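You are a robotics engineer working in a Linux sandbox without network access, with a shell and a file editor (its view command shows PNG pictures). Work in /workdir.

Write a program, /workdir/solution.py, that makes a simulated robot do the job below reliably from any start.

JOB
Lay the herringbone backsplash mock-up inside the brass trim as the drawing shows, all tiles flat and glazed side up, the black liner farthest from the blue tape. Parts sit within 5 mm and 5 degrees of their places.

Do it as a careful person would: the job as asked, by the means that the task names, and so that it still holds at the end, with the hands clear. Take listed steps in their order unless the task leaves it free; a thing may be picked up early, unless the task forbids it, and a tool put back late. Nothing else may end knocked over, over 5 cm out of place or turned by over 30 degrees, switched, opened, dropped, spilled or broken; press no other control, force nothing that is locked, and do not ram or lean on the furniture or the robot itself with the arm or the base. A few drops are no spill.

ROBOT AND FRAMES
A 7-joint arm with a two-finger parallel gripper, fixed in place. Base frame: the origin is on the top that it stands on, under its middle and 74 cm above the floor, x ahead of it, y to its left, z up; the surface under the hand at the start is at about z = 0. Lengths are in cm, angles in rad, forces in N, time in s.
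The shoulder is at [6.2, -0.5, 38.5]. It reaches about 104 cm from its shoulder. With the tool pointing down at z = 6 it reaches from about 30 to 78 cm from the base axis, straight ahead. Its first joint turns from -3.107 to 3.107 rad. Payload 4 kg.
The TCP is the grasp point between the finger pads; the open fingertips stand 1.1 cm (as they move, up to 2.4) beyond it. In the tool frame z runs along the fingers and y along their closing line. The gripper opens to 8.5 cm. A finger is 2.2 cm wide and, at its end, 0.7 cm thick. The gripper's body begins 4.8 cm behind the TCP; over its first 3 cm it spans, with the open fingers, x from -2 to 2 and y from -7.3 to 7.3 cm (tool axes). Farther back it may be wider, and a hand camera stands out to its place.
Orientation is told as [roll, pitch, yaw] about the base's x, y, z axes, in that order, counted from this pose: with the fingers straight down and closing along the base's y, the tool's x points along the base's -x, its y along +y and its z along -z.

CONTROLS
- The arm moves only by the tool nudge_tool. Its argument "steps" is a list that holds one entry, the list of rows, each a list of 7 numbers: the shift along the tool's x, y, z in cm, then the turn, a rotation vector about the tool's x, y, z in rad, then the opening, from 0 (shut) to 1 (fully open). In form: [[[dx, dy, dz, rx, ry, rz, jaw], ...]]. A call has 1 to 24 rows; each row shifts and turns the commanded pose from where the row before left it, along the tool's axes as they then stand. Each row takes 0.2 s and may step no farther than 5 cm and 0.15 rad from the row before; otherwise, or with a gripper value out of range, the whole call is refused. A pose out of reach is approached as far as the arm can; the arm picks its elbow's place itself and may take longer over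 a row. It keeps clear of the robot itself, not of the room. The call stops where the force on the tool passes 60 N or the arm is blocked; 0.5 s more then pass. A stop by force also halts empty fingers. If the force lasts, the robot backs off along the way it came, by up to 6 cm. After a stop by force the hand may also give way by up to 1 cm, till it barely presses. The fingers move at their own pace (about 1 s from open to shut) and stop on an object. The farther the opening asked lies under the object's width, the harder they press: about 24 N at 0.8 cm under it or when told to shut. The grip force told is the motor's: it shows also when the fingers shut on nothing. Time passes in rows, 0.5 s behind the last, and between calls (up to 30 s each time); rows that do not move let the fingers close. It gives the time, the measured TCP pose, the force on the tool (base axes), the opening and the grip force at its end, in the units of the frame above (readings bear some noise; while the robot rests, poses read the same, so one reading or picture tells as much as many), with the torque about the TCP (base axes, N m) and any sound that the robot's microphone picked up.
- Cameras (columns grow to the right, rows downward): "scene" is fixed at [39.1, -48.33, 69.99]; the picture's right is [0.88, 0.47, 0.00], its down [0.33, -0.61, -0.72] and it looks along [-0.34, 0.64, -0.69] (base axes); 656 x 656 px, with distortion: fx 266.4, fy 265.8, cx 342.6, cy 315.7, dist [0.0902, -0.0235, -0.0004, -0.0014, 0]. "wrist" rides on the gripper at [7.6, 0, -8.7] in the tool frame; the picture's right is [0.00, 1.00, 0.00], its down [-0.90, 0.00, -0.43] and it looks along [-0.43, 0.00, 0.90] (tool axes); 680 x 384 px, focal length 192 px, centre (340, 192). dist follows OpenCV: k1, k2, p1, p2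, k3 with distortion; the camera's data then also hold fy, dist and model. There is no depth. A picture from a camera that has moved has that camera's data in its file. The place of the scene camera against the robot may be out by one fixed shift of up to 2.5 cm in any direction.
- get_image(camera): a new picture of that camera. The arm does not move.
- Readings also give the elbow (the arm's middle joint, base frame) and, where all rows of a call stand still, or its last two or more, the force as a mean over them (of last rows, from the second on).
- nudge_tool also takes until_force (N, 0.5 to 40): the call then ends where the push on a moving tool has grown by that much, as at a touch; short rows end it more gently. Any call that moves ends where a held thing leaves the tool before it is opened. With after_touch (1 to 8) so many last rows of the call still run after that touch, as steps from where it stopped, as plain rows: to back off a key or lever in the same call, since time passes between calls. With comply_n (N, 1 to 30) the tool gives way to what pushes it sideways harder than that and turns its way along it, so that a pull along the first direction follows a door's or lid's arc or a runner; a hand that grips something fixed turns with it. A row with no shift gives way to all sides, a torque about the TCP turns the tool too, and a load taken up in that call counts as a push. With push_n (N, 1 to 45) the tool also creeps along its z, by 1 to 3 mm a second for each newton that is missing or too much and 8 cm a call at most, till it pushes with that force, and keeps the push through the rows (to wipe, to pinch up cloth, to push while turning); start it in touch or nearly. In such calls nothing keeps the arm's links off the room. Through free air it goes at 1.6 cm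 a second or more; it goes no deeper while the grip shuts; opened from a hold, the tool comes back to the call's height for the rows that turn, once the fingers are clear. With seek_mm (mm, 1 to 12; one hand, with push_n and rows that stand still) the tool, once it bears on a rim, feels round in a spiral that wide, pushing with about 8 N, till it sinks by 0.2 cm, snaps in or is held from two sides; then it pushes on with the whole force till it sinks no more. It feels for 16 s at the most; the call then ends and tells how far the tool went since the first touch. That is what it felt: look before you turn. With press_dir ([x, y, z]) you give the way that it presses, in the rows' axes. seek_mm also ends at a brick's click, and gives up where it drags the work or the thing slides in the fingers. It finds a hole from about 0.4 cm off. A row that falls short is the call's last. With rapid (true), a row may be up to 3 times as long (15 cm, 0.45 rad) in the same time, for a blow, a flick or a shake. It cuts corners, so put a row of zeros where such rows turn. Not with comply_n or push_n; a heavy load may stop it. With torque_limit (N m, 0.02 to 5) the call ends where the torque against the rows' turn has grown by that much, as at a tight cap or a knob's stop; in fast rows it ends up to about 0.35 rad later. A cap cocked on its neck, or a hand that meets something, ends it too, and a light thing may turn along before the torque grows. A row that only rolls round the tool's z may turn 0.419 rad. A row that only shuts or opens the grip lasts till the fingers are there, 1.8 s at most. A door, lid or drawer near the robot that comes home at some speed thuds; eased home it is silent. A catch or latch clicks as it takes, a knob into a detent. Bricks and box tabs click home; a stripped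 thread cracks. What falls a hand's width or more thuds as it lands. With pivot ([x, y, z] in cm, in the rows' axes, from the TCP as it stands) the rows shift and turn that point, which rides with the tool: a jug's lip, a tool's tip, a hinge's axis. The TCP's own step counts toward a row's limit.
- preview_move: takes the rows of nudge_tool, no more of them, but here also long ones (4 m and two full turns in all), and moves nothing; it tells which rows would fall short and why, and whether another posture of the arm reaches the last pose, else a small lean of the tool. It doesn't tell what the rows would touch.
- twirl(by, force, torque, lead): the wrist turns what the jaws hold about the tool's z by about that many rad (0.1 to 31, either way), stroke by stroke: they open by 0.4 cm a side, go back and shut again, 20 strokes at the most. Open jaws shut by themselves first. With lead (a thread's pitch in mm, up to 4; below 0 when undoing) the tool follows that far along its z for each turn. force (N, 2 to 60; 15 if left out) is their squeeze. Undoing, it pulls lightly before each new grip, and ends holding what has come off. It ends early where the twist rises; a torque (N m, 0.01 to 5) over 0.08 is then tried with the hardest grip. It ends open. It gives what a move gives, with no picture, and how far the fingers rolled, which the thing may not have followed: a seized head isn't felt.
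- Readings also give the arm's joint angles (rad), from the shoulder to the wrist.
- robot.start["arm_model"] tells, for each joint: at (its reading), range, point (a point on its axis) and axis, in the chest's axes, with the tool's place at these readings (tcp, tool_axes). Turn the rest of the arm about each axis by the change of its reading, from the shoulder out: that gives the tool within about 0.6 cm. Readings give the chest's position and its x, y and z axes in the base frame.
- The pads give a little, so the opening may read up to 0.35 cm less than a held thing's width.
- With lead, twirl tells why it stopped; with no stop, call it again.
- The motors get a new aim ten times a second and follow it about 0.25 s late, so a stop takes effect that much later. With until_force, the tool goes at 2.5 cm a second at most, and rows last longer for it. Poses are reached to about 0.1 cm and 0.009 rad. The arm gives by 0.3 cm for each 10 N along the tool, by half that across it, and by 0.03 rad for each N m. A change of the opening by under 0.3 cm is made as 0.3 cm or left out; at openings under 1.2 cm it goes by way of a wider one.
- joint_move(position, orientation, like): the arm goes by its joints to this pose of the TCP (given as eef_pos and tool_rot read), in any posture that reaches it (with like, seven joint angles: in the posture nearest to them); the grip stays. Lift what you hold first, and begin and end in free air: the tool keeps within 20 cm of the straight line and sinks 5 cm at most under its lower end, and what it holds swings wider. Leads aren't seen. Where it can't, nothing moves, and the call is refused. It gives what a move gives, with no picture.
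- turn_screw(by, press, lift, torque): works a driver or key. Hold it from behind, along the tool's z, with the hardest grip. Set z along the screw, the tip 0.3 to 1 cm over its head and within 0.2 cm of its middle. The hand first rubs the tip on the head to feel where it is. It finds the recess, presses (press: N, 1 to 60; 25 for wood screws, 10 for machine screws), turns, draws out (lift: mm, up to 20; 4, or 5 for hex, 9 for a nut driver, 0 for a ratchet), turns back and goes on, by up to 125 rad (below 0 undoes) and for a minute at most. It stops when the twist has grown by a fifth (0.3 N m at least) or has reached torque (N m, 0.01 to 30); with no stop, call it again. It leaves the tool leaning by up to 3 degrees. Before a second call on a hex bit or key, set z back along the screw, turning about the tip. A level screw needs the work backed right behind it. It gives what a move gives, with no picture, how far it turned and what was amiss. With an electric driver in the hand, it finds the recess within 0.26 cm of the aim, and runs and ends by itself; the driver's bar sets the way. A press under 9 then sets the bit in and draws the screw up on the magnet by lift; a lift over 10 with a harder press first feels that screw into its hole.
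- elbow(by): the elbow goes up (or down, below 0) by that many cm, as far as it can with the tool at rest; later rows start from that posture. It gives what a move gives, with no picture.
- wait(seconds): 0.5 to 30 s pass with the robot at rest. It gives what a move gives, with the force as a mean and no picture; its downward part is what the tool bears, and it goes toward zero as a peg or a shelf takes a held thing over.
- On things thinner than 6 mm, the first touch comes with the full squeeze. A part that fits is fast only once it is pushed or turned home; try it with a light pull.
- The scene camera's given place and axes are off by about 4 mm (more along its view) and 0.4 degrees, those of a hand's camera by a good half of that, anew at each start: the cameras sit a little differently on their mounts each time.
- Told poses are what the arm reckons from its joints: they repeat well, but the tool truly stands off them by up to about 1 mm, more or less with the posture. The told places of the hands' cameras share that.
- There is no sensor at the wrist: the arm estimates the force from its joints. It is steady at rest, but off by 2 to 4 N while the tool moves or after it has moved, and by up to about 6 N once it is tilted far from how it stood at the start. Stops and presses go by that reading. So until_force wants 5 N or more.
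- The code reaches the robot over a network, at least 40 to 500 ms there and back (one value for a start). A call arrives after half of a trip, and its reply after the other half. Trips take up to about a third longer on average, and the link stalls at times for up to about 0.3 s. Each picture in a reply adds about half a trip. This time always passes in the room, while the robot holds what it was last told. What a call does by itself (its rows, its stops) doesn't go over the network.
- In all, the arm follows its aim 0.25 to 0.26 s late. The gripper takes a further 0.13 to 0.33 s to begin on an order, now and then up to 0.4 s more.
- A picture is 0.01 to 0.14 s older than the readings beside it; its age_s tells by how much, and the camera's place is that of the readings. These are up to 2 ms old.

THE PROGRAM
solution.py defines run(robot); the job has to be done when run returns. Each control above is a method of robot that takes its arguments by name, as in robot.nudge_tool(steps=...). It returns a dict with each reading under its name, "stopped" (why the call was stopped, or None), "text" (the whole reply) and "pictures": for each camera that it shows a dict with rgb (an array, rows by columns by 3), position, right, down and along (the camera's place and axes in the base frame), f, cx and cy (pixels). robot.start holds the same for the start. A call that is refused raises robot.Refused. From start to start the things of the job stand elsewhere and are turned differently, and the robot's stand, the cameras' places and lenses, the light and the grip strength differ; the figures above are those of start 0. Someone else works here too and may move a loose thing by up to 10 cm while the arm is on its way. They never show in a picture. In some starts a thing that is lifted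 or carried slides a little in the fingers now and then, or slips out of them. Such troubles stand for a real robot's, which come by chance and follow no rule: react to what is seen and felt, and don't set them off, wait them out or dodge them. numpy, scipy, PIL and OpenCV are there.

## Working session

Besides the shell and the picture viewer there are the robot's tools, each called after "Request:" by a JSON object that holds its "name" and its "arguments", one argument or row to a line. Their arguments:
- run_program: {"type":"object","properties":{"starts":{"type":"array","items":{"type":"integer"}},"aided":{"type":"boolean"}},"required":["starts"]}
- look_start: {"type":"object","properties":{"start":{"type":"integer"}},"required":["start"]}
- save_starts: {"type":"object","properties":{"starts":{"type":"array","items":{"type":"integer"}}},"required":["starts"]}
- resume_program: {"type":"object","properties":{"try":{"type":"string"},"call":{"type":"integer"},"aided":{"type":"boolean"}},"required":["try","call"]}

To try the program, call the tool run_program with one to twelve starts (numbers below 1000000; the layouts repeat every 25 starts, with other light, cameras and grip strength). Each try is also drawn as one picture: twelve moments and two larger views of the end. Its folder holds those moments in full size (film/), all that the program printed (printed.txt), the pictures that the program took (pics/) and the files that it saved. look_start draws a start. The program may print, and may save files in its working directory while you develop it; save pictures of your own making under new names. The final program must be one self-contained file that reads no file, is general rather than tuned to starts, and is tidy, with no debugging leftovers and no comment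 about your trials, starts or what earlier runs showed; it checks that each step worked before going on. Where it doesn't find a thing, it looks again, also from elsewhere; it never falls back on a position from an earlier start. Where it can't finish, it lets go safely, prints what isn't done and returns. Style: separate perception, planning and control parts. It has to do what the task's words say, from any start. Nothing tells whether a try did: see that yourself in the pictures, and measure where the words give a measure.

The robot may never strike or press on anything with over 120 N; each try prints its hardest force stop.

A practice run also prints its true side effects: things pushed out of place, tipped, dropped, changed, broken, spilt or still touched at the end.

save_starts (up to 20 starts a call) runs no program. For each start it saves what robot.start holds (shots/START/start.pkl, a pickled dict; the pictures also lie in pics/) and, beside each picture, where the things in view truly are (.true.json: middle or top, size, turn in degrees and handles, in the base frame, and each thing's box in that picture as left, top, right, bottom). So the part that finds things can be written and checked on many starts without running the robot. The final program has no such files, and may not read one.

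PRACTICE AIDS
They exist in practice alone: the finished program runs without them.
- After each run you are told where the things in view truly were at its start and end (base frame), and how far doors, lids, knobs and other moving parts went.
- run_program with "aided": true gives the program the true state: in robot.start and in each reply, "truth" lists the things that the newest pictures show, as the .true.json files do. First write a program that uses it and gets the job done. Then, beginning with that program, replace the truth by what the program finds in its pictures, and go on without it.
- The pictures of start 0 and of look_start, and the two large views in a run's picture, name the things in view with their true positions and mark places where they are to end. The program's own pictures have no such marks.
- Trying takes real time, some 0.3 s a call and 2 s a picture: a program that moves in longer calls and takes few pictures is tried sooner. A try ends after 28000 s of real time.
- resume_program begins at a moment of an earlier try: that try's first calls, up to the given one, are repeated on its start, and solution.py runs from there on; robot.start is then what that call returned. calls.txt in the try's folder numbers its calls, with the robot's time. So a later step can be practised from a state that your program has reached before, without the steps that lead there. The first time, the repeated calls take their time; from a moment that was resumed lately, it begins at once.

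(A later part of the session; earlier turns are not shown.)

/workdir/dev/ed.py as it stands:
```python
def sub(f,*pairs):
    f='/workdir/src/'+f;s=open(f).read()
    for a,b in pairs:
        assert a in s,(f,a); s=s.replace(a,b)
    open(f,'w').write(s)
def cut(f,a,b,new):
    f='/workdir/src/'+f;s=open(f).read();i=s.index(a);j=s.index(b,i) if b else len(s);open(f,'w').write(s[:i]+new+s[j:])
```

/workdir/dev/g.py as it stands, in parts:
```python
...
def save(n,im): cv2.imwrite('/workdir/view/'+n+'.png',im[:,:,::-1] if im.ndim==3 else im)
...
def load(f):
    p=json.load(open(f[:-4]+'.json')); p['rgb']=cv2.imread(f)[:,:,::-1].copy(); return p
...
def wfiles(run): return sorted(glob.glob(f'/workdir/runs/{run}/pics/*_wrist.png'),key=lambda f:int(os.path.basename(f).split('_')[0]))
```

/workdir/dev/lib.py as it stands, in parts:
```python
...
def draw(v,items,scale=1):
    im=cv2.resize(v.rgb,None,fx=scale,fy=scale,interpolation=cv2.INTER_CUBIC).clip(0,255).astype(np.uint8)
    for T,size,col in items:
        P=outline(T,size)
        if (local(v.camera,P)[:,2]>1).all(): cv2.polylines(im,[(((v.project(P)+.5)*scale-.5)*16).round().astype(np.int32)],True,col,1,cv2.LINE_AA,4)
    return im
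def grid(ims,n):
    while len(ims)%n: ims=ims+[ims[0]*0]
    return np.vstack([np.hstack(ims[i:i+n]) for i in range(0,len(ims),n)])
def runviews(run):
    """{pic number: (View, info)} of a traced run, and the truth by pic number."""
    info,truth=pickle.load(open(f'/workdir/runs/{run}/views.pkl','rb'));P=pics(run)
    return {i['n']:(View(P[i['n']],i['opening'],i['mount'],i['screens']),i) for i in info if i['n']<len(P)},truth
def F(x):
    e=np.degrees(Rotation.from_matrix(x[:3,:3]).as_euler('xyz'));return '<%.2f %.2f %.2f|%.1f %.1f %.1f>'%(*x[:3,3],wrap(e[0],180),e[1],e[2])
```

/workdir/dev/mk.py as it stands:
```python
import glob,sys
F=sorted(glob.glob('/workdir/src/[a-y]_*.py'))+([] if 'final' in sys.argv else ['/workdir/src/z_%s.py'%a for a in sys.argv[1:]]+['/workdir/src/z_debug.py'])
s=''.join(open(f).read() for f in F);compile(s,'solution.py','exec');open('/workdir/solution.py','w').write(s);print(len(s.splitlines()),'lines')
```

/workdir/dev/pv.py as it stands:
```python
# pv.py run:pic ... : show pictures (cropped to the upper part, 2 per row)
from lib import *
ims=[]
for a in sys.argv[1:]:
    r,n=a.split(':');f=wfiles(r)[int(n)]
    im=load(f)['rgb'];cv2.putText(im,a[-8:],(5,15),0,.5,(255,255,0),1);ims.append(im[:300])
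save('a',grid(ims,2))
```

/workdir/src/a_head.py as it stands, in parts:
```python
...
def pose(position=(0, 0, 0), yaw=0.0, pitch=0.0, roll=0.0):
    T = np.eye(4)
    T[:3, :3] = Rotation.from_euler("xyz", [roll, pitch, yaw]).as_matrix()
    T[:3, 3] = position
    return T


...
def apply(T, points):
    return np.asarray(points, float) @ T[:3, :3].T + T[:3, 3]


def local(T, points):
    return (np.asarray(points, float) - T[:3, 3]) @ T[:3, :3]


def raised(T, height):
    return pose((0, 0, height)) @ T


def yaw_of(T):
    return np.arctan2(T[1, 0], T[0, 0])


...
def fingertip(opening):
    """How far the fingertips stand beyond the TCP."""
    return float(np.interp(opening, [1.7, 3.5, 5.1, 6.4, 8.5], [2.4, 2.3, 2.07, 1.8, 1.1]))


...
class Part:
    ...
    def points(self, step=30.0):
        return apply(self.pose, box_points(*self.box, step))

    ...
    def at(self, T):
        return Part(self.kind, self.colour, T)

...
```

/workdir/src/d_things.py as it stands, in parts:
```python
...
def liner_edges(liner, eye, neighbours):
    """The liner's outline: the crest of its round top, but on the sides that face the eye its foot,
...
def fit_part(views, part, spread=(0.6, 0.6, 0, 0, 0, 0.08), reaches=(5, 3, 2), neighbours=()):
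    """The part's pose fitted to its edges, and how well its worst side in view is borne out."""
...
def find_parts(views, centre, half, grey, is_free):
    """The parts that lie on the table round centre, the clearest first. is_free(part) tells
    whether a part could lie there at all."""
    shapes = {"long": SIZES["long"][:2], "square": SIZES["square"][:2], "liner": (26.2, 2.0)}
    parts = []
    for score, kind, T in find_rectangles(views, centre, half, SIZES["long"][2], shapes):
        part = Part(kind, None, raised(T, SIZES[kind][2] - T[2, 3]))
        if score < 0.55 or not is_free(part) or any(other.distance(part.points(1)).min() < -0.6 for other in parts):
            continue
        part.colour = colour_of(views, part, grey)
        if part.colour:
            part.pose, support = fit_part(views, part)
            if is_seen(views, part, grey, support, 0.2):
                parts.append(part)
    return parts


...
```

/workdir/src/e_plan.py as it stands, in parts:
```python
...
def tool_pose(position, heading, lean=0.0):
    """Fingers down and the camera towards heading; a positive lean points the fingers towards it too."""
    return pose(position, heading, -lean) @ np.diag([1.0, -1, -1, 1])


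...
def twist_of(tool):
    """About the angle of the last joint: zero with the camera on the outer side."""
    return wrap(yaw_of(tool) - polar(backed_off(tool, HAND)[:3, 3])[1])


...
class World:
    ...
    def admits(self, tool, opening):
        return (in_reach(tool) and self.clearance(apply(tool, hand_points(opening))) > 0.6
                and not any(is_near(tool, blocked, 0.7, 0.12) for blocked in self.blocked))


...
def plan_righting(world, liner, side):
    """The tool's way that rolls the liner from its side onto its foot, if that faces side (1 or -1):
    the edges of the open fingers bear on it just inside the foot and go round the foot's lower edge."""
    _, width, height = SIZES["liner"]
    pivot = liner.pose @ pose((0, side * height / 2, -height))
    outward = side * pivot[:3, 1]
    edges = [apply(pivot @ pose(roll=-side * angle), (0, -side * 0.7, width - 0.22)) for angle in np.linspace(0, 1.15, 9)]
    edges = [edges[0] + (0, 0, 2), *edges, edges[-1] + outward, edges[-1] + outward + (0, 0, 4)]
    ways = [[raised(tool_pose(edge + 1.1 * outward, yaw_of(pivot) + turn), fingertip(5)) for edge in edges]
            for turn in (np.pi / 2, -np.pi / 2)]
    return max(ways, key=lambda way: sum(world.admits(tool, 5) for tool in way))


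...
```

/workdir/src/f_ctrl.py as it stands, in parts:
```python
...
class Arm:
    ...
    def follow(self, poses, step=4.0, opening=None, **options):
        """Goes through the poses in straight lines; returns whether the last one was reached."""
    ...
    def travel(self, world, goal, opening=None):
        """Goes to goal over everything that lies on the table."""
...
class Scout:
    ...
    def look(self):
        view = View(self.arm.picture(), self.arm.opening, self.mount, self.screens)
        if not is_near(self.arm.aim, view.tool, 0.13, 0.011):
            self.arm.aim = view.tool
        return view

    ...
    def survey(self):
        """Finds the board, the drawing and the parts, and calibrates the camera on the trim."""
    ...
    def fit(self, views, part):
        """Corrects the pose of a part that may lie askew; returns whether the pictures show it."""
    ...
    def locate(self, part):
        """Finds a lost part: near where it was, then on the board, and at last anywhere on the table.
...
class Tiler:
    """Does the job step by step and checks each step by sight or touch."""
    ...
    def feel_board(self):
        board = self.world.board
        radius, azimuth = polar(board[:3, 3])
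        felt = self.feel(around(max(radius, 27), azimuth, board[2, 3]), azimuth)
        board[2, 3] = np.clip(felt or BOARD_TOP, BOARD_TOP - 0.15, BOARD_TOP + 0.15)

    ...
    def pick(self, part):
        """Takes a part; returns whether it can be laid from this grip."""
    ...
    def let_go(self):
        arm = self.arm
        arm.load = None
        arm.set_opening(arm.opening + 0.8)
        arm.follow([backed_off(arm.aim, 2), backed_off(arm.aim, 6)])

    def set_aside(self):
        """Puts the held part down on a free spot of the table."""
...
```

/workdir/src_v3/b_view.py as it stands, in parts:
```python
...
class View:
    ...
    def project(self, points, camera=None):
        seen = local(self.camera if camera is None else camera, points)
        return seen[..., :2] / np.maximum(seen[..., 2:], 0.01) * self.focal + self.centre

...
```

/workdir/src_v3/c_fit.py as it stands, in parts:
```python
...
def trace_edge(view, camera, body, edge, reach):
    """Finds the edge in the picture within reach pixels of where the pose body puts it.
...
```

```bash
cd /workdir && tail -n 32 runs/028_start304/log.txt | cut -c1-200; grep -n -B2 -A22 '^>pick' runs/027_start304/log.txt | head -40 | cut -c1-160
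```

```text
=part white-long<13.25 -47.41 1.20|0.0 0.0 99.5>
=part white-square<-10.31 -45.31 1.20|0.0 0.0 164.6>
=part white-square<4.56 -65.50 1.20|0.0 0.0 3.9>
=part white-long<-23.60 -41.83 1.20|0.0 0.0 23.8>
=part white-long<-2.89 -34.18 1.20|0.0 0.0 117.0>
=part black-liner<36.40 -10.66 2.00|0.0 0.0 138.3>
>feel_board
>feel [22.67, -22.67, 1.28] -0.94
  #24 nudge t57 2 [22.7, -22.76, 16.97] F [0.0, 2.0, -0.0] o 0.00 j -0.0 0.0 0.4 -1.5  
  #25 joint t62  [22.68, -22.65, 9.49] F [-1.0, 1.0, 2.0] o 0.00 j -0.0 0.1 0.1 -0.1  
  #26 nudge t63 2 [22.67, -22.69, 5.14] F [-1.0, 2.0, 2.0] o 0.00 j 0.0 0.1 -0.1 -0.1  
  #27 nudge t65 6 [22.66, -22.68, 4.17] F [-1.0, 1.0, 2.0] o 0.00 j 0.0 0.1 -0.1 -0.1  
  #28 nudge t67 14 [22.68, -22.74, 3.66] F [-1.0, 1.0, 2.0] o 0.00 j 0.0 0.1 -0.1 -0.1 STOP stopped in row 10: the force on the tool changed by as much as was asked; the commanded pose now lies on the
  #29 pic 10
=board z 1.26
>pick black-liner<36.40 -10.66 2.00|0.0 0.0 138.3>
>approach black-liner<36.40 -10.66 2.00|0.0 0.0 138.3>
  #30 nudge t68 2 [22.58, -22.68, 9.55] F [1.0, 1.0, -0.0] o 3.00 j -0.0 0.1 0.1 -0.1  
  #31 joint t71  [38.26, -12.3, 10.19] F [0.0, -0.0, -0.0] o 3.00 j 0.0 0.0 0.3 -0.4  
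  #32 pic 11
>refresh
=seen 2
=approach black-liner<36.15 -10.31 2.00|0.0 0.0 137.7> grip<38.00 -11.99 3.20|0.0 0.0 -42.3> o3.0 True
  #33 nudge t72 2 [38.0, -11.99, 5.13] F [-0.0, 1.0, 2.0] o 3.00 j 0.0 -0.0 0.1 -0.4  
  #34 pic 12
>confirm black-liner<36.15 -10.31 2.00|0.0 0.0 137.7> 
   fit <-0.00 0.02 0.00|0.0 0.0 0.1> 0.19
!confirm Setback('a part has been moved')
!pick Setback('a part has been moved')
>leave
  #35 nudge t74 6 [38.01, -11.92, 25.08] F [-0.0, 0.0, -0.0] o 3.00 j 0.0 -0.0 0.8 -0.4  
cpu 9.98
50-  #29 pic 10
51-=board z 1.29
52:>pick black-liner<36.41 -10.65 2.00|0.0 0.0 138.0>
53->approach black-liner<36.41 -10.65 2.00|0.0 0.0 138.0>
54-  #30 nudge t68 2 [22.67, -22.66, 9.52] F [-0.0, 2.0, -1.0] o 3.00 j -0.0 0.1 0.1 -0.1  
55-  #31 joint t70  [38.29, -12.26, 10.18] F [0.0, -0.0, 0.0] o 3.00 j 0.0 -0.0 0.3 -0.4  
56-  #32 pic 11
57->refresh
58-=seen 3
59-=approach black-liner<36.40 -10.59 2.00|0.0 0.0 137.8> grip<38.25 -12.27 3.20|0.0 0.0 -42.2> o3.0 True
60-  #33 nudge t72 2 [38.29, -12.27, 5.17] F [1.0, 2.0, 2.0] o 3.00 j 0.0 -0.0 0.1 -0.4  
61-  #34 pic 12
62->confirm black-liner<36.40 -10.59 2.00|0.0 0.0 137.8> 
63-   fit <0.02 -0.03 0.00|0.0 0.0 0.1> 0.86
64->reach_down black-liner<36.40 -10.55 2.00|0.0 0.0 137.9> <38.26 -12.23 3.20|0.0 0.0 -42.1>
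65-  #35 nudge t74 1 [38.22, -12.23, 3.23] F [0.0, 2.0, 2.0] o 3.00 j 0.0 -0.0 0.1 -0.4  
66-  #36 pic 13
67->confirm black-liner<36.40 -10.55 2.00|0.0 0.0 137.9> 
68-   fit <-0.03 0.01 0.00|0.0 0.0 -0.0> 0.67
69-  #37 nudge t75 1 [38.22, -12.24, 3.22] F [0.0, 2.0, 1.0] o 1.64 j 0.0 -0.0 0.1 -0.4  
70-  #38 pic 14
71-   fit <0.02 -0.02 0.00|0.0 0.0 0.0> 1.00
72-=held <-2.51 0.02 1.20|0.0 -0.0 -0.0>
73->set_aside
74-  #39 nudge t78 2 [38.26, -12.19, 7.31] F [1.0, 0.0, -2.0] o 1.64 j 0.0 -0.0 0.2 -0.4  
--
111-   fit <0.07 0.09 0.00|0.0 0.0 0.1> 0.18
112-=located True black-liner<54.80 15.22 1.67|0.0 0.6 15.6>
113:>pick black-liner<54.80 15.22 1.67|0.0 0.6 15.6>
114->approach black-liner<54.80 15.22 1.67|0.0 0.6 15.6>
115-  #59 nudge t122 2 [54.77, 14.89, 16.49] F [1.0, 1.0, 1.0] o 3.08 j -0.0 0.0 0.8 1.5  
116-  #60 joint t128  [57.29, 15.89, 9.72] F [0.0, 0.0, 2.0] o 3.08 j -0.0 0.0 0.7 -0.0  
117-  #61 pic 18
118->refresh
119-=seen 1
120-=approach black-liner<54.65 15.36 2.00|0.0 0.0 16.1> grip<57.05 16.06 3.20|0.0 0.0 16.1> o3.0 True
121-  #62 nudge t129 3 [57.06, 16.14, 5.33] F [-0.0, 1.0, 2.0] o 3.08 j -0.0 0.0 0.6 -0.0  
122-  #63 pic 19
123->confirm black-liner<54.65 15.36 2.00|0.0 0.0 16.1> 
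124-   fit <-0.05 -0.00 0.00|0.0 0.0 0.1> 0.78
```

```bash
cd /workdir/dev && python3 pv.py 028_start304:11 028_start304:12 && cat lib.py | head -60
```

```text
import glob,sys,time
from g import *
for _f in sorted(glob.glob('/workdir/src/[a-y]_*.py')): exec(compile(open(_f).read(),_f,'exec'))
S12=[101,102,103,105,106,110,113,114,117,119,122,124]
def survey(s): return [View(p,8.5) for p in pics(f'009_start{s}')[1:]]
def outline(T,size): return apply(T,np.array([(1,1,0),(1,-1,0),(-1,-1,0),(-1,1,0)])*np.r_[size[0]/2,size[1]/2,0])
def draw(v,items,scale=1):
    im=cv2.resize(v.rgb,None,fx=scale,fy=scale,interpolation=cv2.INTER_CUBIC).clip(0,255).astype(np.uint8)
    for T,size,col in items:
        P=outline(T,size)
        if (local(v.camera,P)[:,2]>1).all(): cv2.polylines(im,[(((v.project(P)+.5)*scale-.5)*16).round().astype(np.int32)],True,col,1,cv2.LINE_AA,4)
    return im
def grid(ims,n):
    while len(ims)%n: ims=ims+[ims[0]*0]
    return np.vstack([np.hstack(ims[i:i+n]) for i in range(0,len(ims),n)])
def runviews(run):
    """{pic number: (View, info)} of a traced run, and the truth by pic number."""
    info,truth=pickle.load(open(f'/workdir/runs/{run}/views.pkl','rb'));P=pics(run)
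    return {i['n']:(View(P[i['n']],i['opening'],i['mount'],i['screens']),i) for i in info if i['n']<len(P)},truth
def F(x):
    e=np.degrees(Rotation.from_matrix(x[:3,:3]).as_euler('xyz'));return '<%.2f %.2f %.2f|%.1f %.1f %.1f>'%(*x[:3,3],wrap(e[0],180),e[1],e[2])
```

View /workdir/view/a.png

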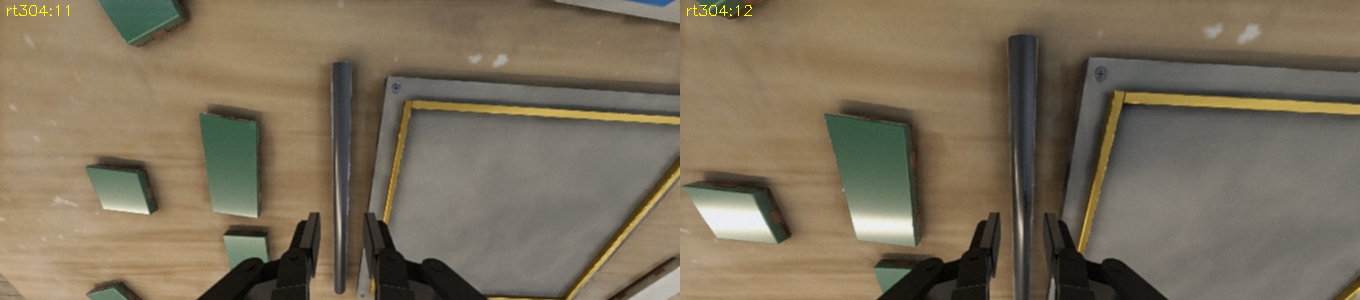

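```bash
cd /workdir/dev && cat > t30.py <<'E'
from lib import *
V,_=runviews('028_start304')
ims=[]
for n in (11,12):
    v,i=V[n]
    for p0 in (pose((36.15,-10.31,2),np.radians(137.7)),pose((36.40,-10.6,2),np.radians(137.9))):
        part=Part('liner','black',p0)
        T,s=fit_part([v],part,(0.4,0.3,0,0,0,0.04),(8,4,2))
        print(n,F(T),s)
        for e in liner_edges(part,local(p0,v.camera[:3,3]),()):
            if e.outward[0]:
                pts,found,nor,vis=trace_edge(v,v.camera,p0,e,8)
                print('  end',e.outward,e.points[0],vis,np.round(np.sum(nor*(found-v.project(apply(p0,pts))),1),1))
    im=draw(v,[(pose((36.15,-10.31,2),np.radians(137.7)),(25.9,1.6),(255,0,0)),(pose((36.40,-10.6,2),np.radians(137.9)),(25.9,1.6),(0,255,0))],6)
    y=62 if n==11 else 36
    ims.append(im[(y-25)*6:(y+25)*6,305*6:380*6])
save('a',np.hstack(ims))
E
python3 t30.py
```

```text
11 <36.43 -10.56 2.00|0.0 0.0 137.7> 0.9489999999999998
  end [1. 0. 0.] [12.95 -0.45 -0.06] 0 []
  end [-1. -0. -0.] [-12.95  -0.45  -0.06] 4 [5.8 6.  6.  5.3]
11 <36.43 -10.56 2.00|0.0 0.0 137.7> 0.9489999999999998
  end [1. 0. 0.] [12.95 -0.45 -0.06] 4 [-0.1  0.1 -0.1 -1.1]
  end [-1. -0. -0.] [-12.95  -0.45  -0.06] 4 [-0.1  0.   0.  -0. ]
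12 <36.13 -10.33 2.00|0.0 0.0 137.8> 0.19487179487179487
  end [1. 0. 0.] [12.95 -0.45 -0.06] 0 []
  end [-1. -0. -0.] [-12.95  -0.45  -0.06] 4 []
12 <36.40 -10.57 2.00|0.0 0.0 137.8> 0.8999999999999999
  end [1. 0. 0.] [12.95 -0.45 -0.06] 0 []
  end [-1. -0. -0.] [-12.95  -0.45  -0.06] 4 [-0.6  0.3 -0.2 -0.6]
```

```bash
cd /workdir/dev && python3 - <<'E'
from ed import *
sub('d_things.py',("""            part.pose, support = fit_part(views, part)
            if is_seen""","""            starts = [part.at(part.pose @ pose((x, 0, 0))) for x in ((0, 0.45, -0.45) if kind == "liner" else (0,))]
            part.pose, support = max((fit_part(views, start) for start in starts), key=lambda fit: fit[1])
            if is_seen"""))
E
cd .. && python3 dev/mk.py exp
```

```text
1780 lines
```

Request:
{"name": "run_program", "arguments": {
  "starts": [304]
}}

```text
start 304: the program ran to its end; ended at 818 s after 396 calls; force stops 0; side effects: none; picture: runs/029_start304/film.png
truly, at the start (base frame, cm): long tile middle [37.4, 4.1, 0.6], turned -46.0 degrees; long tile middle [28.5, 18.7, 0.6], turned -167.0 degrees; long tile middle [46.5, -5.1, 0.6], turned -51.0 degrees; long tile middle [61.6, -12.1, 0.6], turned -22.0 degrees; long tile middle [-23.3, -41.8, 0.6], turned 24.0 degrees; long tile middle [-2.7, -34.0, 0.6], turned -63.0 degrees; long tile middle [13.3, -47.2, 0.6], turned 100.0 degrees; long tile middle [2.0, -50.2, 0.6], turned 132.0 degrees; square tile middle [53.0, 5.4, 0.6], turned 40.0 degrees; square tile middle [46.4, 24.4, 0.6], turned 155.0 degrees; square tile middle [-10.1, -45.2, 0.6], turned 165.0 degrees; square tile middle [4.8, -65.3, 0.6], turned -176.0 degrees; pencil liner middle [36.4, -10.6, 1.0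], turned -42.0 degrees; tile drawing middle [47.4, -38.4, 13.3], turned -139.0 degrees; filler spreader middle [80.3, -14.1, 0.8], turned -115.0 degrees
truly, at the end (base frame, cm): long tile middle [37.4, 4.1, 0.6], turned -46.0 degrees; long tile middle [28.5, 18.7, 0.6], turned -167.0 degrees; long tile middle [46.5, -5.1, 0.6], turned -51.0 degrees; long tile middle [61.6, -12.1, 0.6], turned -22.0 degrees; long tile middle [-23.3, -41.8, 0.6], turned 24.0 degrees; long tile middle [-2.7, -34.0, 0.6], turned -63.0 degrees; long tile middle [13.3, -47.2, 0.6], turned 100.0 degrees; long tile middle [2.0, -50.2, 0.6], turned 132.0 degrees; square tile middle [52.9, 5.2, 0.6], turned 43.0 degrees; square tile middle [46.4, 24.4, 0.6], turned 155.0 degrees; square tile middle [-10.1, -45.2, 0.6], turned 165.0 degrees; square tile middle [4.8, -65.3, 0.6], turned -176.0 degrees; pencil liner middle [51.0, 17.1, 0.8], turned 21.0 degrees
opening 1.64
0 0 opening 2.0
0 1 opening 2.0
0 2 opening 2.0
the grip missed
opening 1.96
the fingers met something
1 1 opening 2.0
1 2 opening 2.0
1 3 opening 2.0
opening 2.0
2 0 opening 2.0
2 1 opening 2.0
2 2 opening 1.96
2 3 opening 2.0
```

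```bash
cd /workdir && grep -E '^=located|^>stand_up' runs/029_start304/log.txt | head -24; grep -A8 -m3 '^>stand_up' runs/029_start304/log.txt | cut -c1-140; grep -E 'True' runs/029_start304/log.txt | head -3
```

```text
=located True black-liner<50.85 18.00 2.00|0.0 0.0 22.5>
>stand_up black-liner<58.92 10.73 2.00|0.0 0.0 -34.4>
=located True black-liner<58.50 10.82 2.00|0.0 0.0 146.2>
>stand_up black-liner<50.92 16.91 2.00|0.0 0.0 20.6>
=located True black-liner<51.14 16.74 2.00|0.0 0.0 21.4>
>stand_up black-liner<58.92 10.73 2.00|0.0 0.0 -34.4>
=located True black-liner<58.91 10.58 2.58|-0.0 -2.5 145.9>
>stand_up black-liner<50.92 16.91 2.00|0.0 0.0 20.6>
=located True black-liner<51.11 16.15 2.00|0.0 0.0 20.7>
=located True black-liner<51.15 16.16 2.00|0.0 0.0 21.1>
>stand_up black-liner<58.92 10.73 2.00|0.0 0.0 -34.4>
=located True black-liner<58.87 10.73 2.00|0.0 0.0 146.5>
>stand_up black-liner<50.92 16.91 2.00|0.0 0.0 20.6>
=located True black-liner<51.33 16.83 2.00|0.0 0.0 21.0>
>stand_up black-liner<58.92 10.73 2.00|0.0 0.0 -34.4>
>stand_up black-liner<50.92 16.91 2.00|0.0 0.0 20.6>
=located True black-liner<50.95 16.75 2.00|0.0 0.0 21.2>
>stand_up black-liner<57.90 14.92 2.00|0.0 0.0 16.0>
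=located True black-liner<58.29 14.64 2.00|0.0 0.0 15.7>
>stand_up black-liner<50.92 16.91 2.00|0.0 0.0 20.6>
=located True black-liner<50.44 16.59 2.00|0.0 0.0 21.0>
>stand_up black-liner<57.90 14.92 2.00|0.0 0.0 16.0>
=located True black-liner<58.53 14.87 2.40|-0.0 0.2 16.9>
>stand_up black-liner<50.92 16.91 2.00|0.0 0.0 20.6>
>stand_up black-liner<58.92 10.73 2.00|0.0 0.0 -34.4>
  #74 nudge t140 2 [60.94, 9.21, 9.51] F [0.0, 1.0, 0.0] o 5.04 j 0.0 -0.0 0.8 -0.7  
  #75 joint t145  [59.75, 11.86, 9.47] F [-1.0, 1.0, 1.0] o 5.04 j -0.0 0.0 0.7 0.7  
  #76 nudge t146 2 [59.71, 11.88, 5.47] F [1.0, 0.0, 1.0] o 5.04 j -0.0 0.0 0.7 0.7  
  #77 nudge t151 24 [61.26, 14.11, 6.83] F [1.0, 1.0, -0.0] o 5.04 j -0.0 0.0 0.7 0.7  
  #78 nudge t152 1 [61.22, 14.11, 7.22] F [-0.0, 2.0, 1.0] o 5.04 j -0.0 0.0 0.8 0.7  
>locate black-liner<58.92 10.73 2.00|0.0 0.0 -34.4>
  #79 nudge t153 2 [61.19, 14.11, 9.5] F [1.0, 0.0, 1.0] o 8.52 j -0.0 0.0 0.8 0.7  
  #80 joint t154  [58.37, 9.88, 16.54] F [-2.0, 1.0, 1.0] o 8.52 j -0.0 0.0 0.8 0.8  
--
>stand_up black-liner<50.92 16.91 2.00|0.0 0.0 20.6>
  #101 nudge t194 2 [53.26, 17.93, 9.5] F [1.0, 1.0, 1.0] o 5.04 j -0.0 0.0 0.6 0.0  
  #102 joint t200  [51.41, 15.59, 9.56] F [-0.0, 1.0, -0.0] o 5.04 j 0.0 -0.0 0.6 1.6  
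  #103 nudge t201 2 [51.47, 15.64, 5.45] F [-0.0, -0.0, 1.0] o 5.04 j 0.0 -0.0 0.5 1.6  
  #104 nudge t206 24 [52.39, 13.14, 7.27] F [-0.0, 1.0, 0.0] o 5.04 j 0.0 -0.0 0.5 1.7  
>locate black-liner<50.92 16.91 2.00|0.0 0.0 20.6>
  #105 nudge t207 2 [52.4, 13.06, 9.52] F [1.0, 2.0, 0.0] o 8.52 j 0.0 -0.0 0.6 1.7  
  #106 joint t208  [52.38, 13.19, 16.54] F [-0.0, 1.0, -0.0] o 8.52 j -0.0 0.0 0.7 1.6  
  #107 pic 30
--
>stand_up black-liner<58.92 10.73 2.00|0.0 0.0 -34.4>
  #127 nudge t249 2 [60.9, 9.23, 9.49] F [0.0, 1.0, -1.0] o 5.04 j 0.0 -0.0 0.8 -0.8  
  #128 joint t254  [58.12, 9.62, 9.49] F [0.0, 1.0, 1.0] o 5.04 j 0.0 -0.0 0.7 0.8  
  #129 nudge t255 2 [58.19, 9.59, 5.46] F [-1.0, 2.0, 2.0] o 5.04 j 0.0 -0.0 0.6 0.8  
  #130 nudge t261 24 [56.61, 7.35, 7.21] F [-0.0, 0.0, 0.0] o 5.04 j -0.0 0.0 0.6 0.8  
>locate black-liner<58.92 10.73 2.00|0.0 0.0 -34.4>
  #131 nudge t262 2 [56.66, 7.34, 9.5] F [-1.0, 2.0, 0.0] o 8.52 j -0.0 0.0 0.6 0.8  
  #132 joint t263  [56.68, 7.41, 16.57] F [0.0, 1.0, -0.0] o 8.52 j -0.0 0.0 0.8 0.8  
  #133 pic 37
=approach black-liner<36.42 -10.58 2.00|0.0 0.0 137.7> grip<38.27 -12.26 3.20|0.0 0.0 -42.3> o3.0 True
=located True black-liner<50.85 18.00 2.00|0.0 0.0 22.5>
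=approach black-liner<50.80 18.31 2.00|0.0 0.0 20.2> grip<53.15 19.17 3.20|0.0 0.0 20.2> o3.0 True
```

```bash
cd /workdir && cat > src/z_exp.py <<'E'


def _exp(self):
    self.world = world = self.scout.survey()
    self.feel_board()
    arm, scout = self.arm, self.scout
    liner = next(p for p in world.parts if p.kind == 'liner')
    self.stand_up = lambda liner: None
    self.pick(liner); print('opening', arm.opening); self.set_aside()
    tool = min((raised(tool_pose(liner.pose[:3, 3], yaw_of(liner.pose) + q), fingertip(0)) for q in (1.57, -1.57)), key=lambda t: abs(twist_of(t)))
    arm.travel(world, raised(tool, 1), 0)
    arm.follow([raised(tool, -0.1)], step=0.3)
    crest = liner.pose[:3, 1].copy()
    arm.follow([pose(crest * 1.0) @ raised(tool, -0.15), pose(crest * 2.2) @ raised(tool, -0.5)], step=0.3)
    arm.follow([raised(arm.aim, 5)])
    liner.pose = pose(crest * 1.8) @ liner.pose
    scout.locate(liner)
    self.pick(liner); print('opening', arm.opening)
    liner.pose = arm.aim @ arm.held
    arm.follow([arm.aim]); self.let_go()
    side = -np.sign(crest @ liner.pose[:3, 1])
    over, *way = plan_righting(world, liner, side)
    arm.travel(world, over, 5)
    for w in [over] + way:
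        arm.follow([w], step=0.5)
        r = arm.robot.wait(seconds=0.5)
        scout.look()
        print(np.round(local(liner.pose, w[:3, 3]), 2), np.round(local(liner.pose, r['eef_pos']), 2), np.round(np.array(r['force']) @ liner.pose[:3, :3], 1))
    world.slots = []
Tiler.run = _exp
E
python3 dev/mk.py exp
```

```text
1785 lines
```

Request:
{"name": "run_program", "arguments": {
  "starts": [304]
}}

```text
start 304: the program ran to its end; ended at 173 s after 110 calls; force stops 0; side effects: none; picture: runs/030_start304/film.png
truly, at the start (base frame, cm): long tile middle [37.4, 4.1, 0.6], turned -46.0 degrees; long tile middle [28.5, 18.7, 0.6], turned -167.0 degrees; long tile middle [46.5, -5.1, 0.6], turned -51.0 degrees; long tile middle [61.6, -12.1, 0.6], turned -22.0 degrees; long tile middle [-23.3, -41.8, 0.6], turned 24.0 degrees; long tile middle [-2.7, -34.0, 0.6], turned -63.0 degrees; long tile middle [13.3, -47.2, 0.6], turned 100.0 degrees; long tile middle [2.0, -50.2, 0.6], turned 132.0 degrees; square tile middle [53.0, 5.4, 0.6], turned 40.0 degrees; square tile middle [46.4, 24.4, 0.6], turned 155.0 degrees; square tile middle [-10.1, -45.2, 0.6], turned 165.0 degrees; square tile middle [4.8, -65.3, 0.6], turned -176.0 degrees; pencil liner middle [36.4, -10.6, 1.0], turned -42.0 degrees; tile drawing middle [47.4, -38.4, 13.3], turned -139.0 degrees; filler spreader middle [80.3, -14.1, 0.8], turned -115.0 degrees
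truly, at the end (base frame, cm): long tile middle [37.4, 4.1, 0.6], turned -46.0 degrees; long tile middle [28.5, 18.7, 0.6], turned -167.0 degrees; long tile middle [46.5, -5.1, 0.6], turned -51.0 degrees; long tile middle [61.6, -12.1, 0.6], turned -22.0 degrees; long tile middle [-23.3, -41.8, 0.6], turned 24.0 degrees; long tile middle [-2.7, -34.0, 0.6], turned -63.0 degrees; long tile middle [13.3, -47.2, 0.6], turned 100.0 degrees; long tile middle [2.0, -50.2, 0.6], turned 132.0 degrees; square tile middle [53.0, 5.4, 0.6], turned 40.0 degrees; square tile middle [46.4, 24.4, 0.6], turned 155.0 degrees; square tile middle [-10.1, -45.2, 0.6], turned 165.0 degrees; square tile middle [4.8, -65.3, 0.6], turned -176.0 degrees; pencil liner middle [54.7, 15.4, 0.8], turned 16.0 degrees; filler spreader middle [80.3, -14.1, 0.8], turned -115.0 degrees
opening 1.64
opening 2.0
[-0.   -1.4   3.46] [-0.02 -1.44  3.45] [ 0.7  0.5 -0.3]
[-0.   -1.4   1.46] [ 0.07 -1.4   1.73] [-0.5  0.   4.2]
[-0.   -1.6   1.55] [ 0.07 -1.43  1.73] [-0.1  1.6  7.2]
[-0.   -1.82  1.61] [ 0.03 -1.95  1.72] [0.7 0.2 8.2]
[-0.   -2.04  1.63] [-0.21 -2.08  1.78] [-3.3 -1.1 12.2]
[-0.   -2.26  1.62] [ 0.09 -2.25  1.38] [ 1.2 -1.9  7.6]
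[-0.   -2.48  1.58] [ 0.01 -2.37  1.52] [ 1.7 -1.5  5.4]
[-0.   -2.69  1.51] [-0.1  -2.53  1.34] [ 0.1 -0.8  5.1]
[-0.   -2.89  1.41] [-0.17 -2.68  1.09] [-0.8  0.3  0.5]
[-0.   -3.07  1.29] [-0.04 -2.98  1.32] [-1.3  0.3  0.5]
[-0.   -4.07  1.29] [-0.06 -4.    1.33] [0.4 0.7 1.1]
[-0.   -4.07  5.29] [-0.03 -3.98  5.27] [-0.1  1.2 -1.7]
```

```bash
cd /workdir/dev && cat > t31.py <<'E'
from lib import *
fs=wfiles('030_start304')[-12:]
ims=[cv2.resize(load(f)['rgb'][170:290,250:430],None,fx=2,fy=2,interpolation=cv2.INTER_CUBIC) for f in fs]
save('a',grid(ims,4))
E
python3 t31.py; grep -E '=held|let_go|=approach' ../runs/030_start304/log.txt | tail -4
```

```text
>let_go
=approach black-liner<55.11 15.58 2.00|0.0 0.0 15.6> grip<57.52 16.26 3.20|0.0 0.0 15.6> o3.0 True
=held <-2.57 0.15 1.22|-0.0 -0.0 0.6>
>let_go
```

View /workdir/view/a.png

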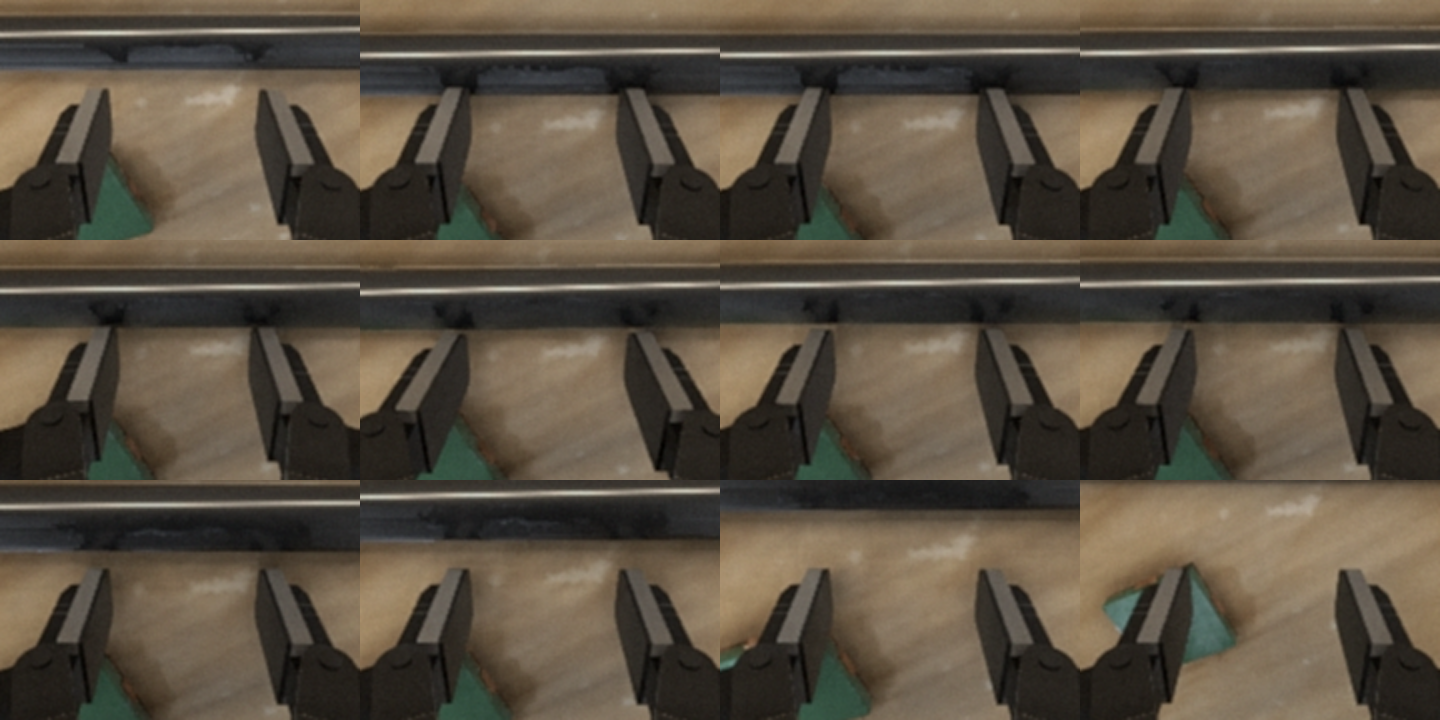

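```bash
cd /workdir && python3 - <<'E'
s=open('src/z_exp.py').read()
s=s.replace("    liner.pose = arm.aim @ arm.held\n","    liner.pose = arm.aim @ pose((arm.held[0,3],0,arm.held[2,3]),0,0,np.pi)\n").replace("arm.travel(world, over, 5)","arm.travel(world, over, 0)")
s=s.replace("        arm.follow([w], step=0.5)\n","        arm.follow([w], step=0.3)\n")
open('src/z_exp.py','w').write(s)
s=open('src/e_plan.py').read()
s=s.replace("yaw_of(pivot) + turn), fingertip(5))","yaw_of(pivot) + turn), fingertip(0))").replace("world.admits(tool, 5) for tool in way","world.admits(tool, 0) for tool in way").replace("(0, -side * 0.7, width - 0.22)","(0, -side * 0.8, width - 0.15)")
open('src/e_plan.py','w').write(s)
E
python3 dev/mk.py exp
```

```text
1785 lines
```

Request:
{"name": "run_program", "arguments": {
  "starts": [304]
}}

```text
start 304: the program ran to its end; ended at 173 s after 109 calls; force stops 0; side effects: none; picture: runs/031_start304/film.png
truly, at the start (base frame, cm): long tile middle [37.4, 4.1, 0.6], turned -46.0 degrees; long tile middle [28.5, 18.7, 0.6], turned -167.0 degrees; long tile middle [46.5, -5.1, 0.6], turned -51.0 degrees; long tile middle [61.6, -12.1, 0.6], turned -22.0 degrees; long tile middle [-23.3, -41.8, 0.6], turned 24.0 degrees; long tile middle [-2.7, -34.0, 0.6], turned -63.0 degrees; long tile middle [13.3, -47.2, 0.6], turned 100.0 degrees; long tile middle [2.0, -50.2, 0.6], turned 132.0 degrees; square tile middle [53.0, 5.4, 0.6], turned 40.0 degrees; square tile middle [46.4, 24.4, 0.6], turned 155.0 degrees; square tile middle [-10.1, -45.2, 0.6], turned 165.0 degrees; square tile middle [4.8, -65.3, 0.6], turned -176.0 degrees; pencil liner middle [36.4, -10.6, 1.0], turned -42.0 degrees; tile drawing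 middle [47.4, -38.4, 13.3], turned -139.0 degrees; filler spreader middle [80.3, -14.1, 0.8], turned -115.0 degrees
truly, at the end (base frame, cm): long tile middle [37.4, 4.1, 0.6], turned -46.0 degrees; long tile middle [28.5, 18.7, 0.6], turned -167.0 degrees; long tile middle [46.5, -5.1, 0.6], turned -51.0 degrees; long tile middle [61.6, -12.1, 0.6], turned -22.0 degrees; long tile middle [-23.3, -41.8, 0.6], turned 24.0 degrees; long tile middle [-2.7, -34.0, 0.6], turned -63.0 degrees; long tile middle [13.3, -47.2, 0.6], turned 100.0 degrees; long tile middle [2.0, -50.2, 0.6], turned 132.0 degrees; square tile middle [53.0, 5.4, 0.6], turned 40.0 degrees; square tile middle [46.4, 24.4, 0.6], turned 155.0 degrees; square tile middle [-10.1, -45.2, 0.6], turned 165.0 degrees; square tile middle [4.8, -65.3, 0.6], turned -176.0 degrees; pencil liner middle [50.5, 18.2, 0.8], turned 20.0 degrees
opening 1.64
opening 2.0
[ 0.01 -1.3   3.85] [-0.01 -1.33  3.85] [ 0.5  0.9 -0.8]
[ 0.01 -1.3   1.85] [-0.03 -1.33  2.02] [-2.   1.   4.4]
[ 0.01 -1.52  1.95] [-0.02 -1.33  2.02] [-3.4  1.5  6.1]
[ 0.01 -1.74  2.02] [ 0.   -1.56  2.04] [-1.4  1.6  5.6]
[ 0.01 -1.98  2.05] [ 0.   -1.93  2.03] [-0.6  1.2  5.6]
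[ 0.01 -2.22  2.05] [-0.03 -2.13  1.83] [1.  2.2 1. ]
[ 0.01 -2.45  2.02] [-0.01 -2.36  2.02] [0.  1.6 0.7]
[ 0.01 -2.68  1.95] [-0.01 -2.57  2.01] [0.1 1.5 0.6]
[ 0.01 -2.9   1.85] [ 0.01 -2.8   1.9 ] [0.5 1.7 0.4]
[ 0.01 -3.1   1.72] [ 0.03 -3.02  1.8 ] [0.5 1.7 0.7]
[ 0.01 -4.1   1.72] [ 0.02 -4.04  1.72] [0.1 1.2 0.2]
[ 0.01 -4.1   5.72] [-0.01 -4.    5.75] [ 1.2  1.2 -0.7]
```

```bash
cd /workdir/dev && sed -i 's/030_start304/031_start304/' t31.py && python3 t31.py;  grep -E '=held|let_go|=approach' ../runs/031_start304/log.txt | tail -4
```

```text
>let_go
=approach black-liner<50.92 18.31 2.00|0.0 0.0 19.8> grip<53.27 19.15 3.20|0.0 0.0 19.8> o3.0 True
=held <-2.50 0.15 1.19|0.0 0.1 0.6>
>let_go
```

View /workdir/view/a.png

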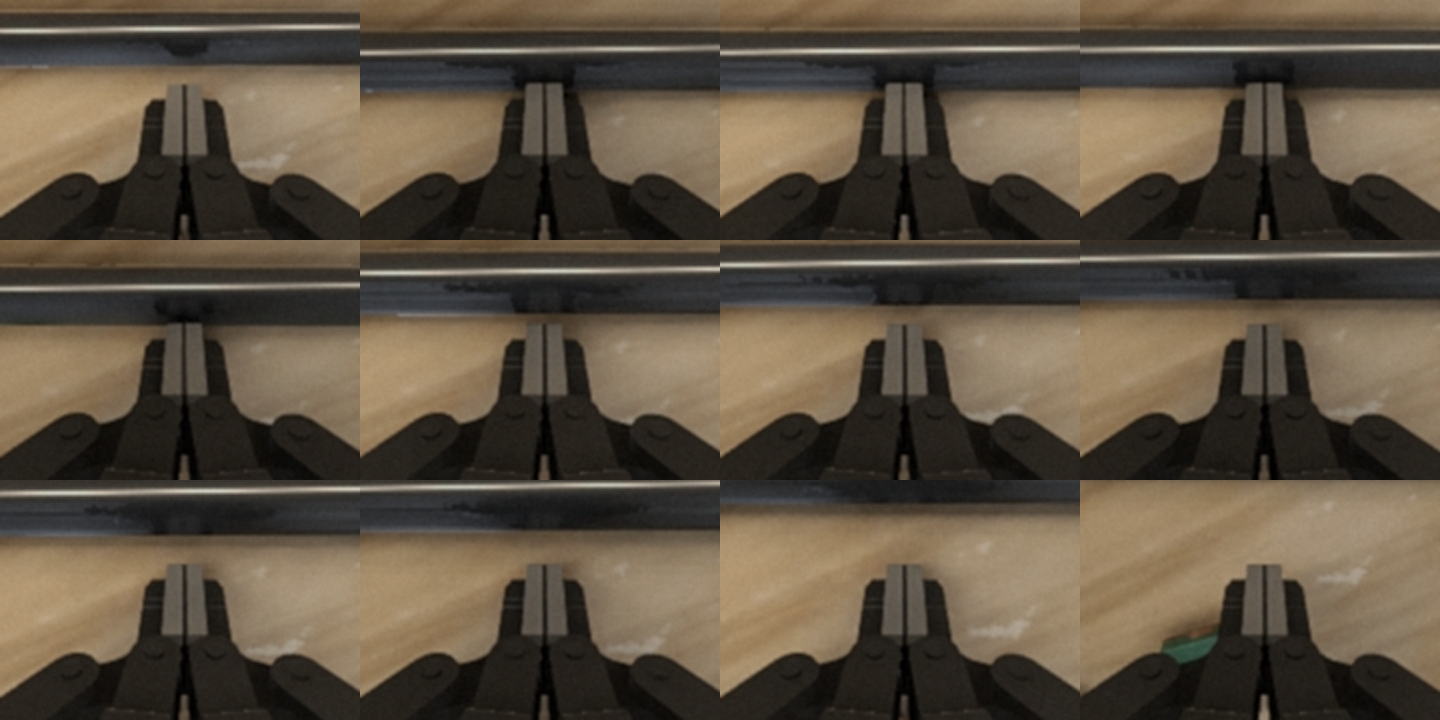

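```bash
cd /workdir && sed -i 's/(0, -side \* 0.8, width - 0.15)) for angle in np.linspace(0, 1.15, 9)/(0, -side * 1.25, width - 0.25)) for angle in np.linspace(0, 1.35, 9)/' src/e_plan.py && sed -i 's/    for w in \[over\] + way:/    for w in [over] + way:/' src/z_exp.py && python3 dev/mk.py exp && grep -c 'side \* 1.25' solution.py
```

```text
1785 lines
1
```

Request:
{"name": "run_program", "arguments": {
  "starts": [304]
}}

```text
start 304: the program ran to its end; ended at 177 s after 109 calls; force stops 0; side effects: none; picture: runs/032_start304/film.png
truly, at the start (base frame, cm): long tile middle [37.4, 4.1, 0.6], turned -46.0 degrees; long tile middle [28.5, 18.7, 0.6], turned -167.0 degrees; long tile middle [46.5, -5.1, 0.6], turned -51.0 degrees; long tile middle [61.6, -12.1, 0.6], turned -22.0 degrees; long tile middle [-23.3, -41.8, 0.6], turned 24.0 degrees; long tile middle [-2.7, -34.0, 0.6], turned -63.0 degrees; long tile middle [13.3, -47.2, 0.6], turned 100.0 degrees; long tile middle [2.0, -50.2, 0.6], turned 132.0 degrees; square tile middle [53.0, 5.4, 0.6], turned 40.0 degrees; square tile middle [46.4, 24.4, 0.6], turned 155.0 degrees; square tile middle [-10.1, -45.2, 0.6], turned 165.0 degrees; square tile middle [4.8, -65.3, 0.6], turned -176.0 degrees; pencil liner middle [36.4, -10.6, 1.0], turned -42.0 degrees; tile drawing middle [47.4, -38.4, 13.3], turned -139.0 degrees; filler spreader middle [80.3, -14.1, 0.8], turned -115.0 degrees
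truly, at the end (base frame, cm): long tile middle [37.4, 4.1, 0.6], turned -46.0 degrees; long tile middle [28.5, 18.7, 0.6], turned -167.0 degrees; long tile middle [46.5, -5.1, 0.6], turned -51.0 degrees; long tile middle [61.6, -12.1, 0.6], turned -22.0 degrees; long tile middle [-23.3, -41.8, 0.6], turned 24.0 degrees; long tile middle [-2.7, -34.0, 0.6], turned -63.0 degrees; long tile middle [13.3, -47.2, 0.6], turned 100.0 degrees; long tile middle [2.0, -50.2, 0.6], turned 132.0 degrees; square tile middle [53.0, 5.4, 0.6], turned 40.0 degrees; square tile middle [46.4, 24.4, 0.6], turned 155.0 degrees; square tile middle [-10.1, -45.2, 0.6], turned 165.0 degrees; square tile middle [4.8, -65.3, 0.6], turned -176.0 degrees; pencil liner middle [50.8, 17.6, 0.8], turned 19.0 degrees
opening 1.64
opening 2.0
[ 0.01 -0.85  3.75] [ 0.02 -0.86  3.76] [0.7 0.2 1.1]
[ 0.   -0.85  1.75] [-0.02 -0.86  1.97] [-2.6  0.7  8.9]
[ 0.   -1.09  1.94] [-0.01 -0.87  1.97] [-3.2  2.5 10.1]
[ 0.   -1.37  2.09] [ 0.01 -1.33  1.99] [-1.2  3.2  5.5]
[ 0.   -1.66  2.19] [-0.06 -1.7   1.99] [-0.7  2.3  2.7]
[ 0.   -1.97  2.24] [ 0.   -1.94  2.16] [-1.5  1.  -1. ]
[ 0.   -2.28  2.23] [-0.04 -2.25  2.15] [-1.3  2.  -0.7]
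[ 0.   -2.58  2.18] [-0.04 -2.54  2.05] [-1.4  1.2  0.2]
[ 0.   -2.87  2.07] [-0.06 -2.77  2.16] [-0.2  1.4  0. ]
[ 0.   -3.14  1.92] [-0.07 -3.03  1.91] [-0.   1.1  1.6]
[ 0.   -4.14  1.92] [-0.04 -4.05  1.9 ] [0.5 1.9 1.2]
[ 0.01 -4.14  5.92] [ 0.   -4.09  5.97] [-0.4  0.4 -1.2]
```

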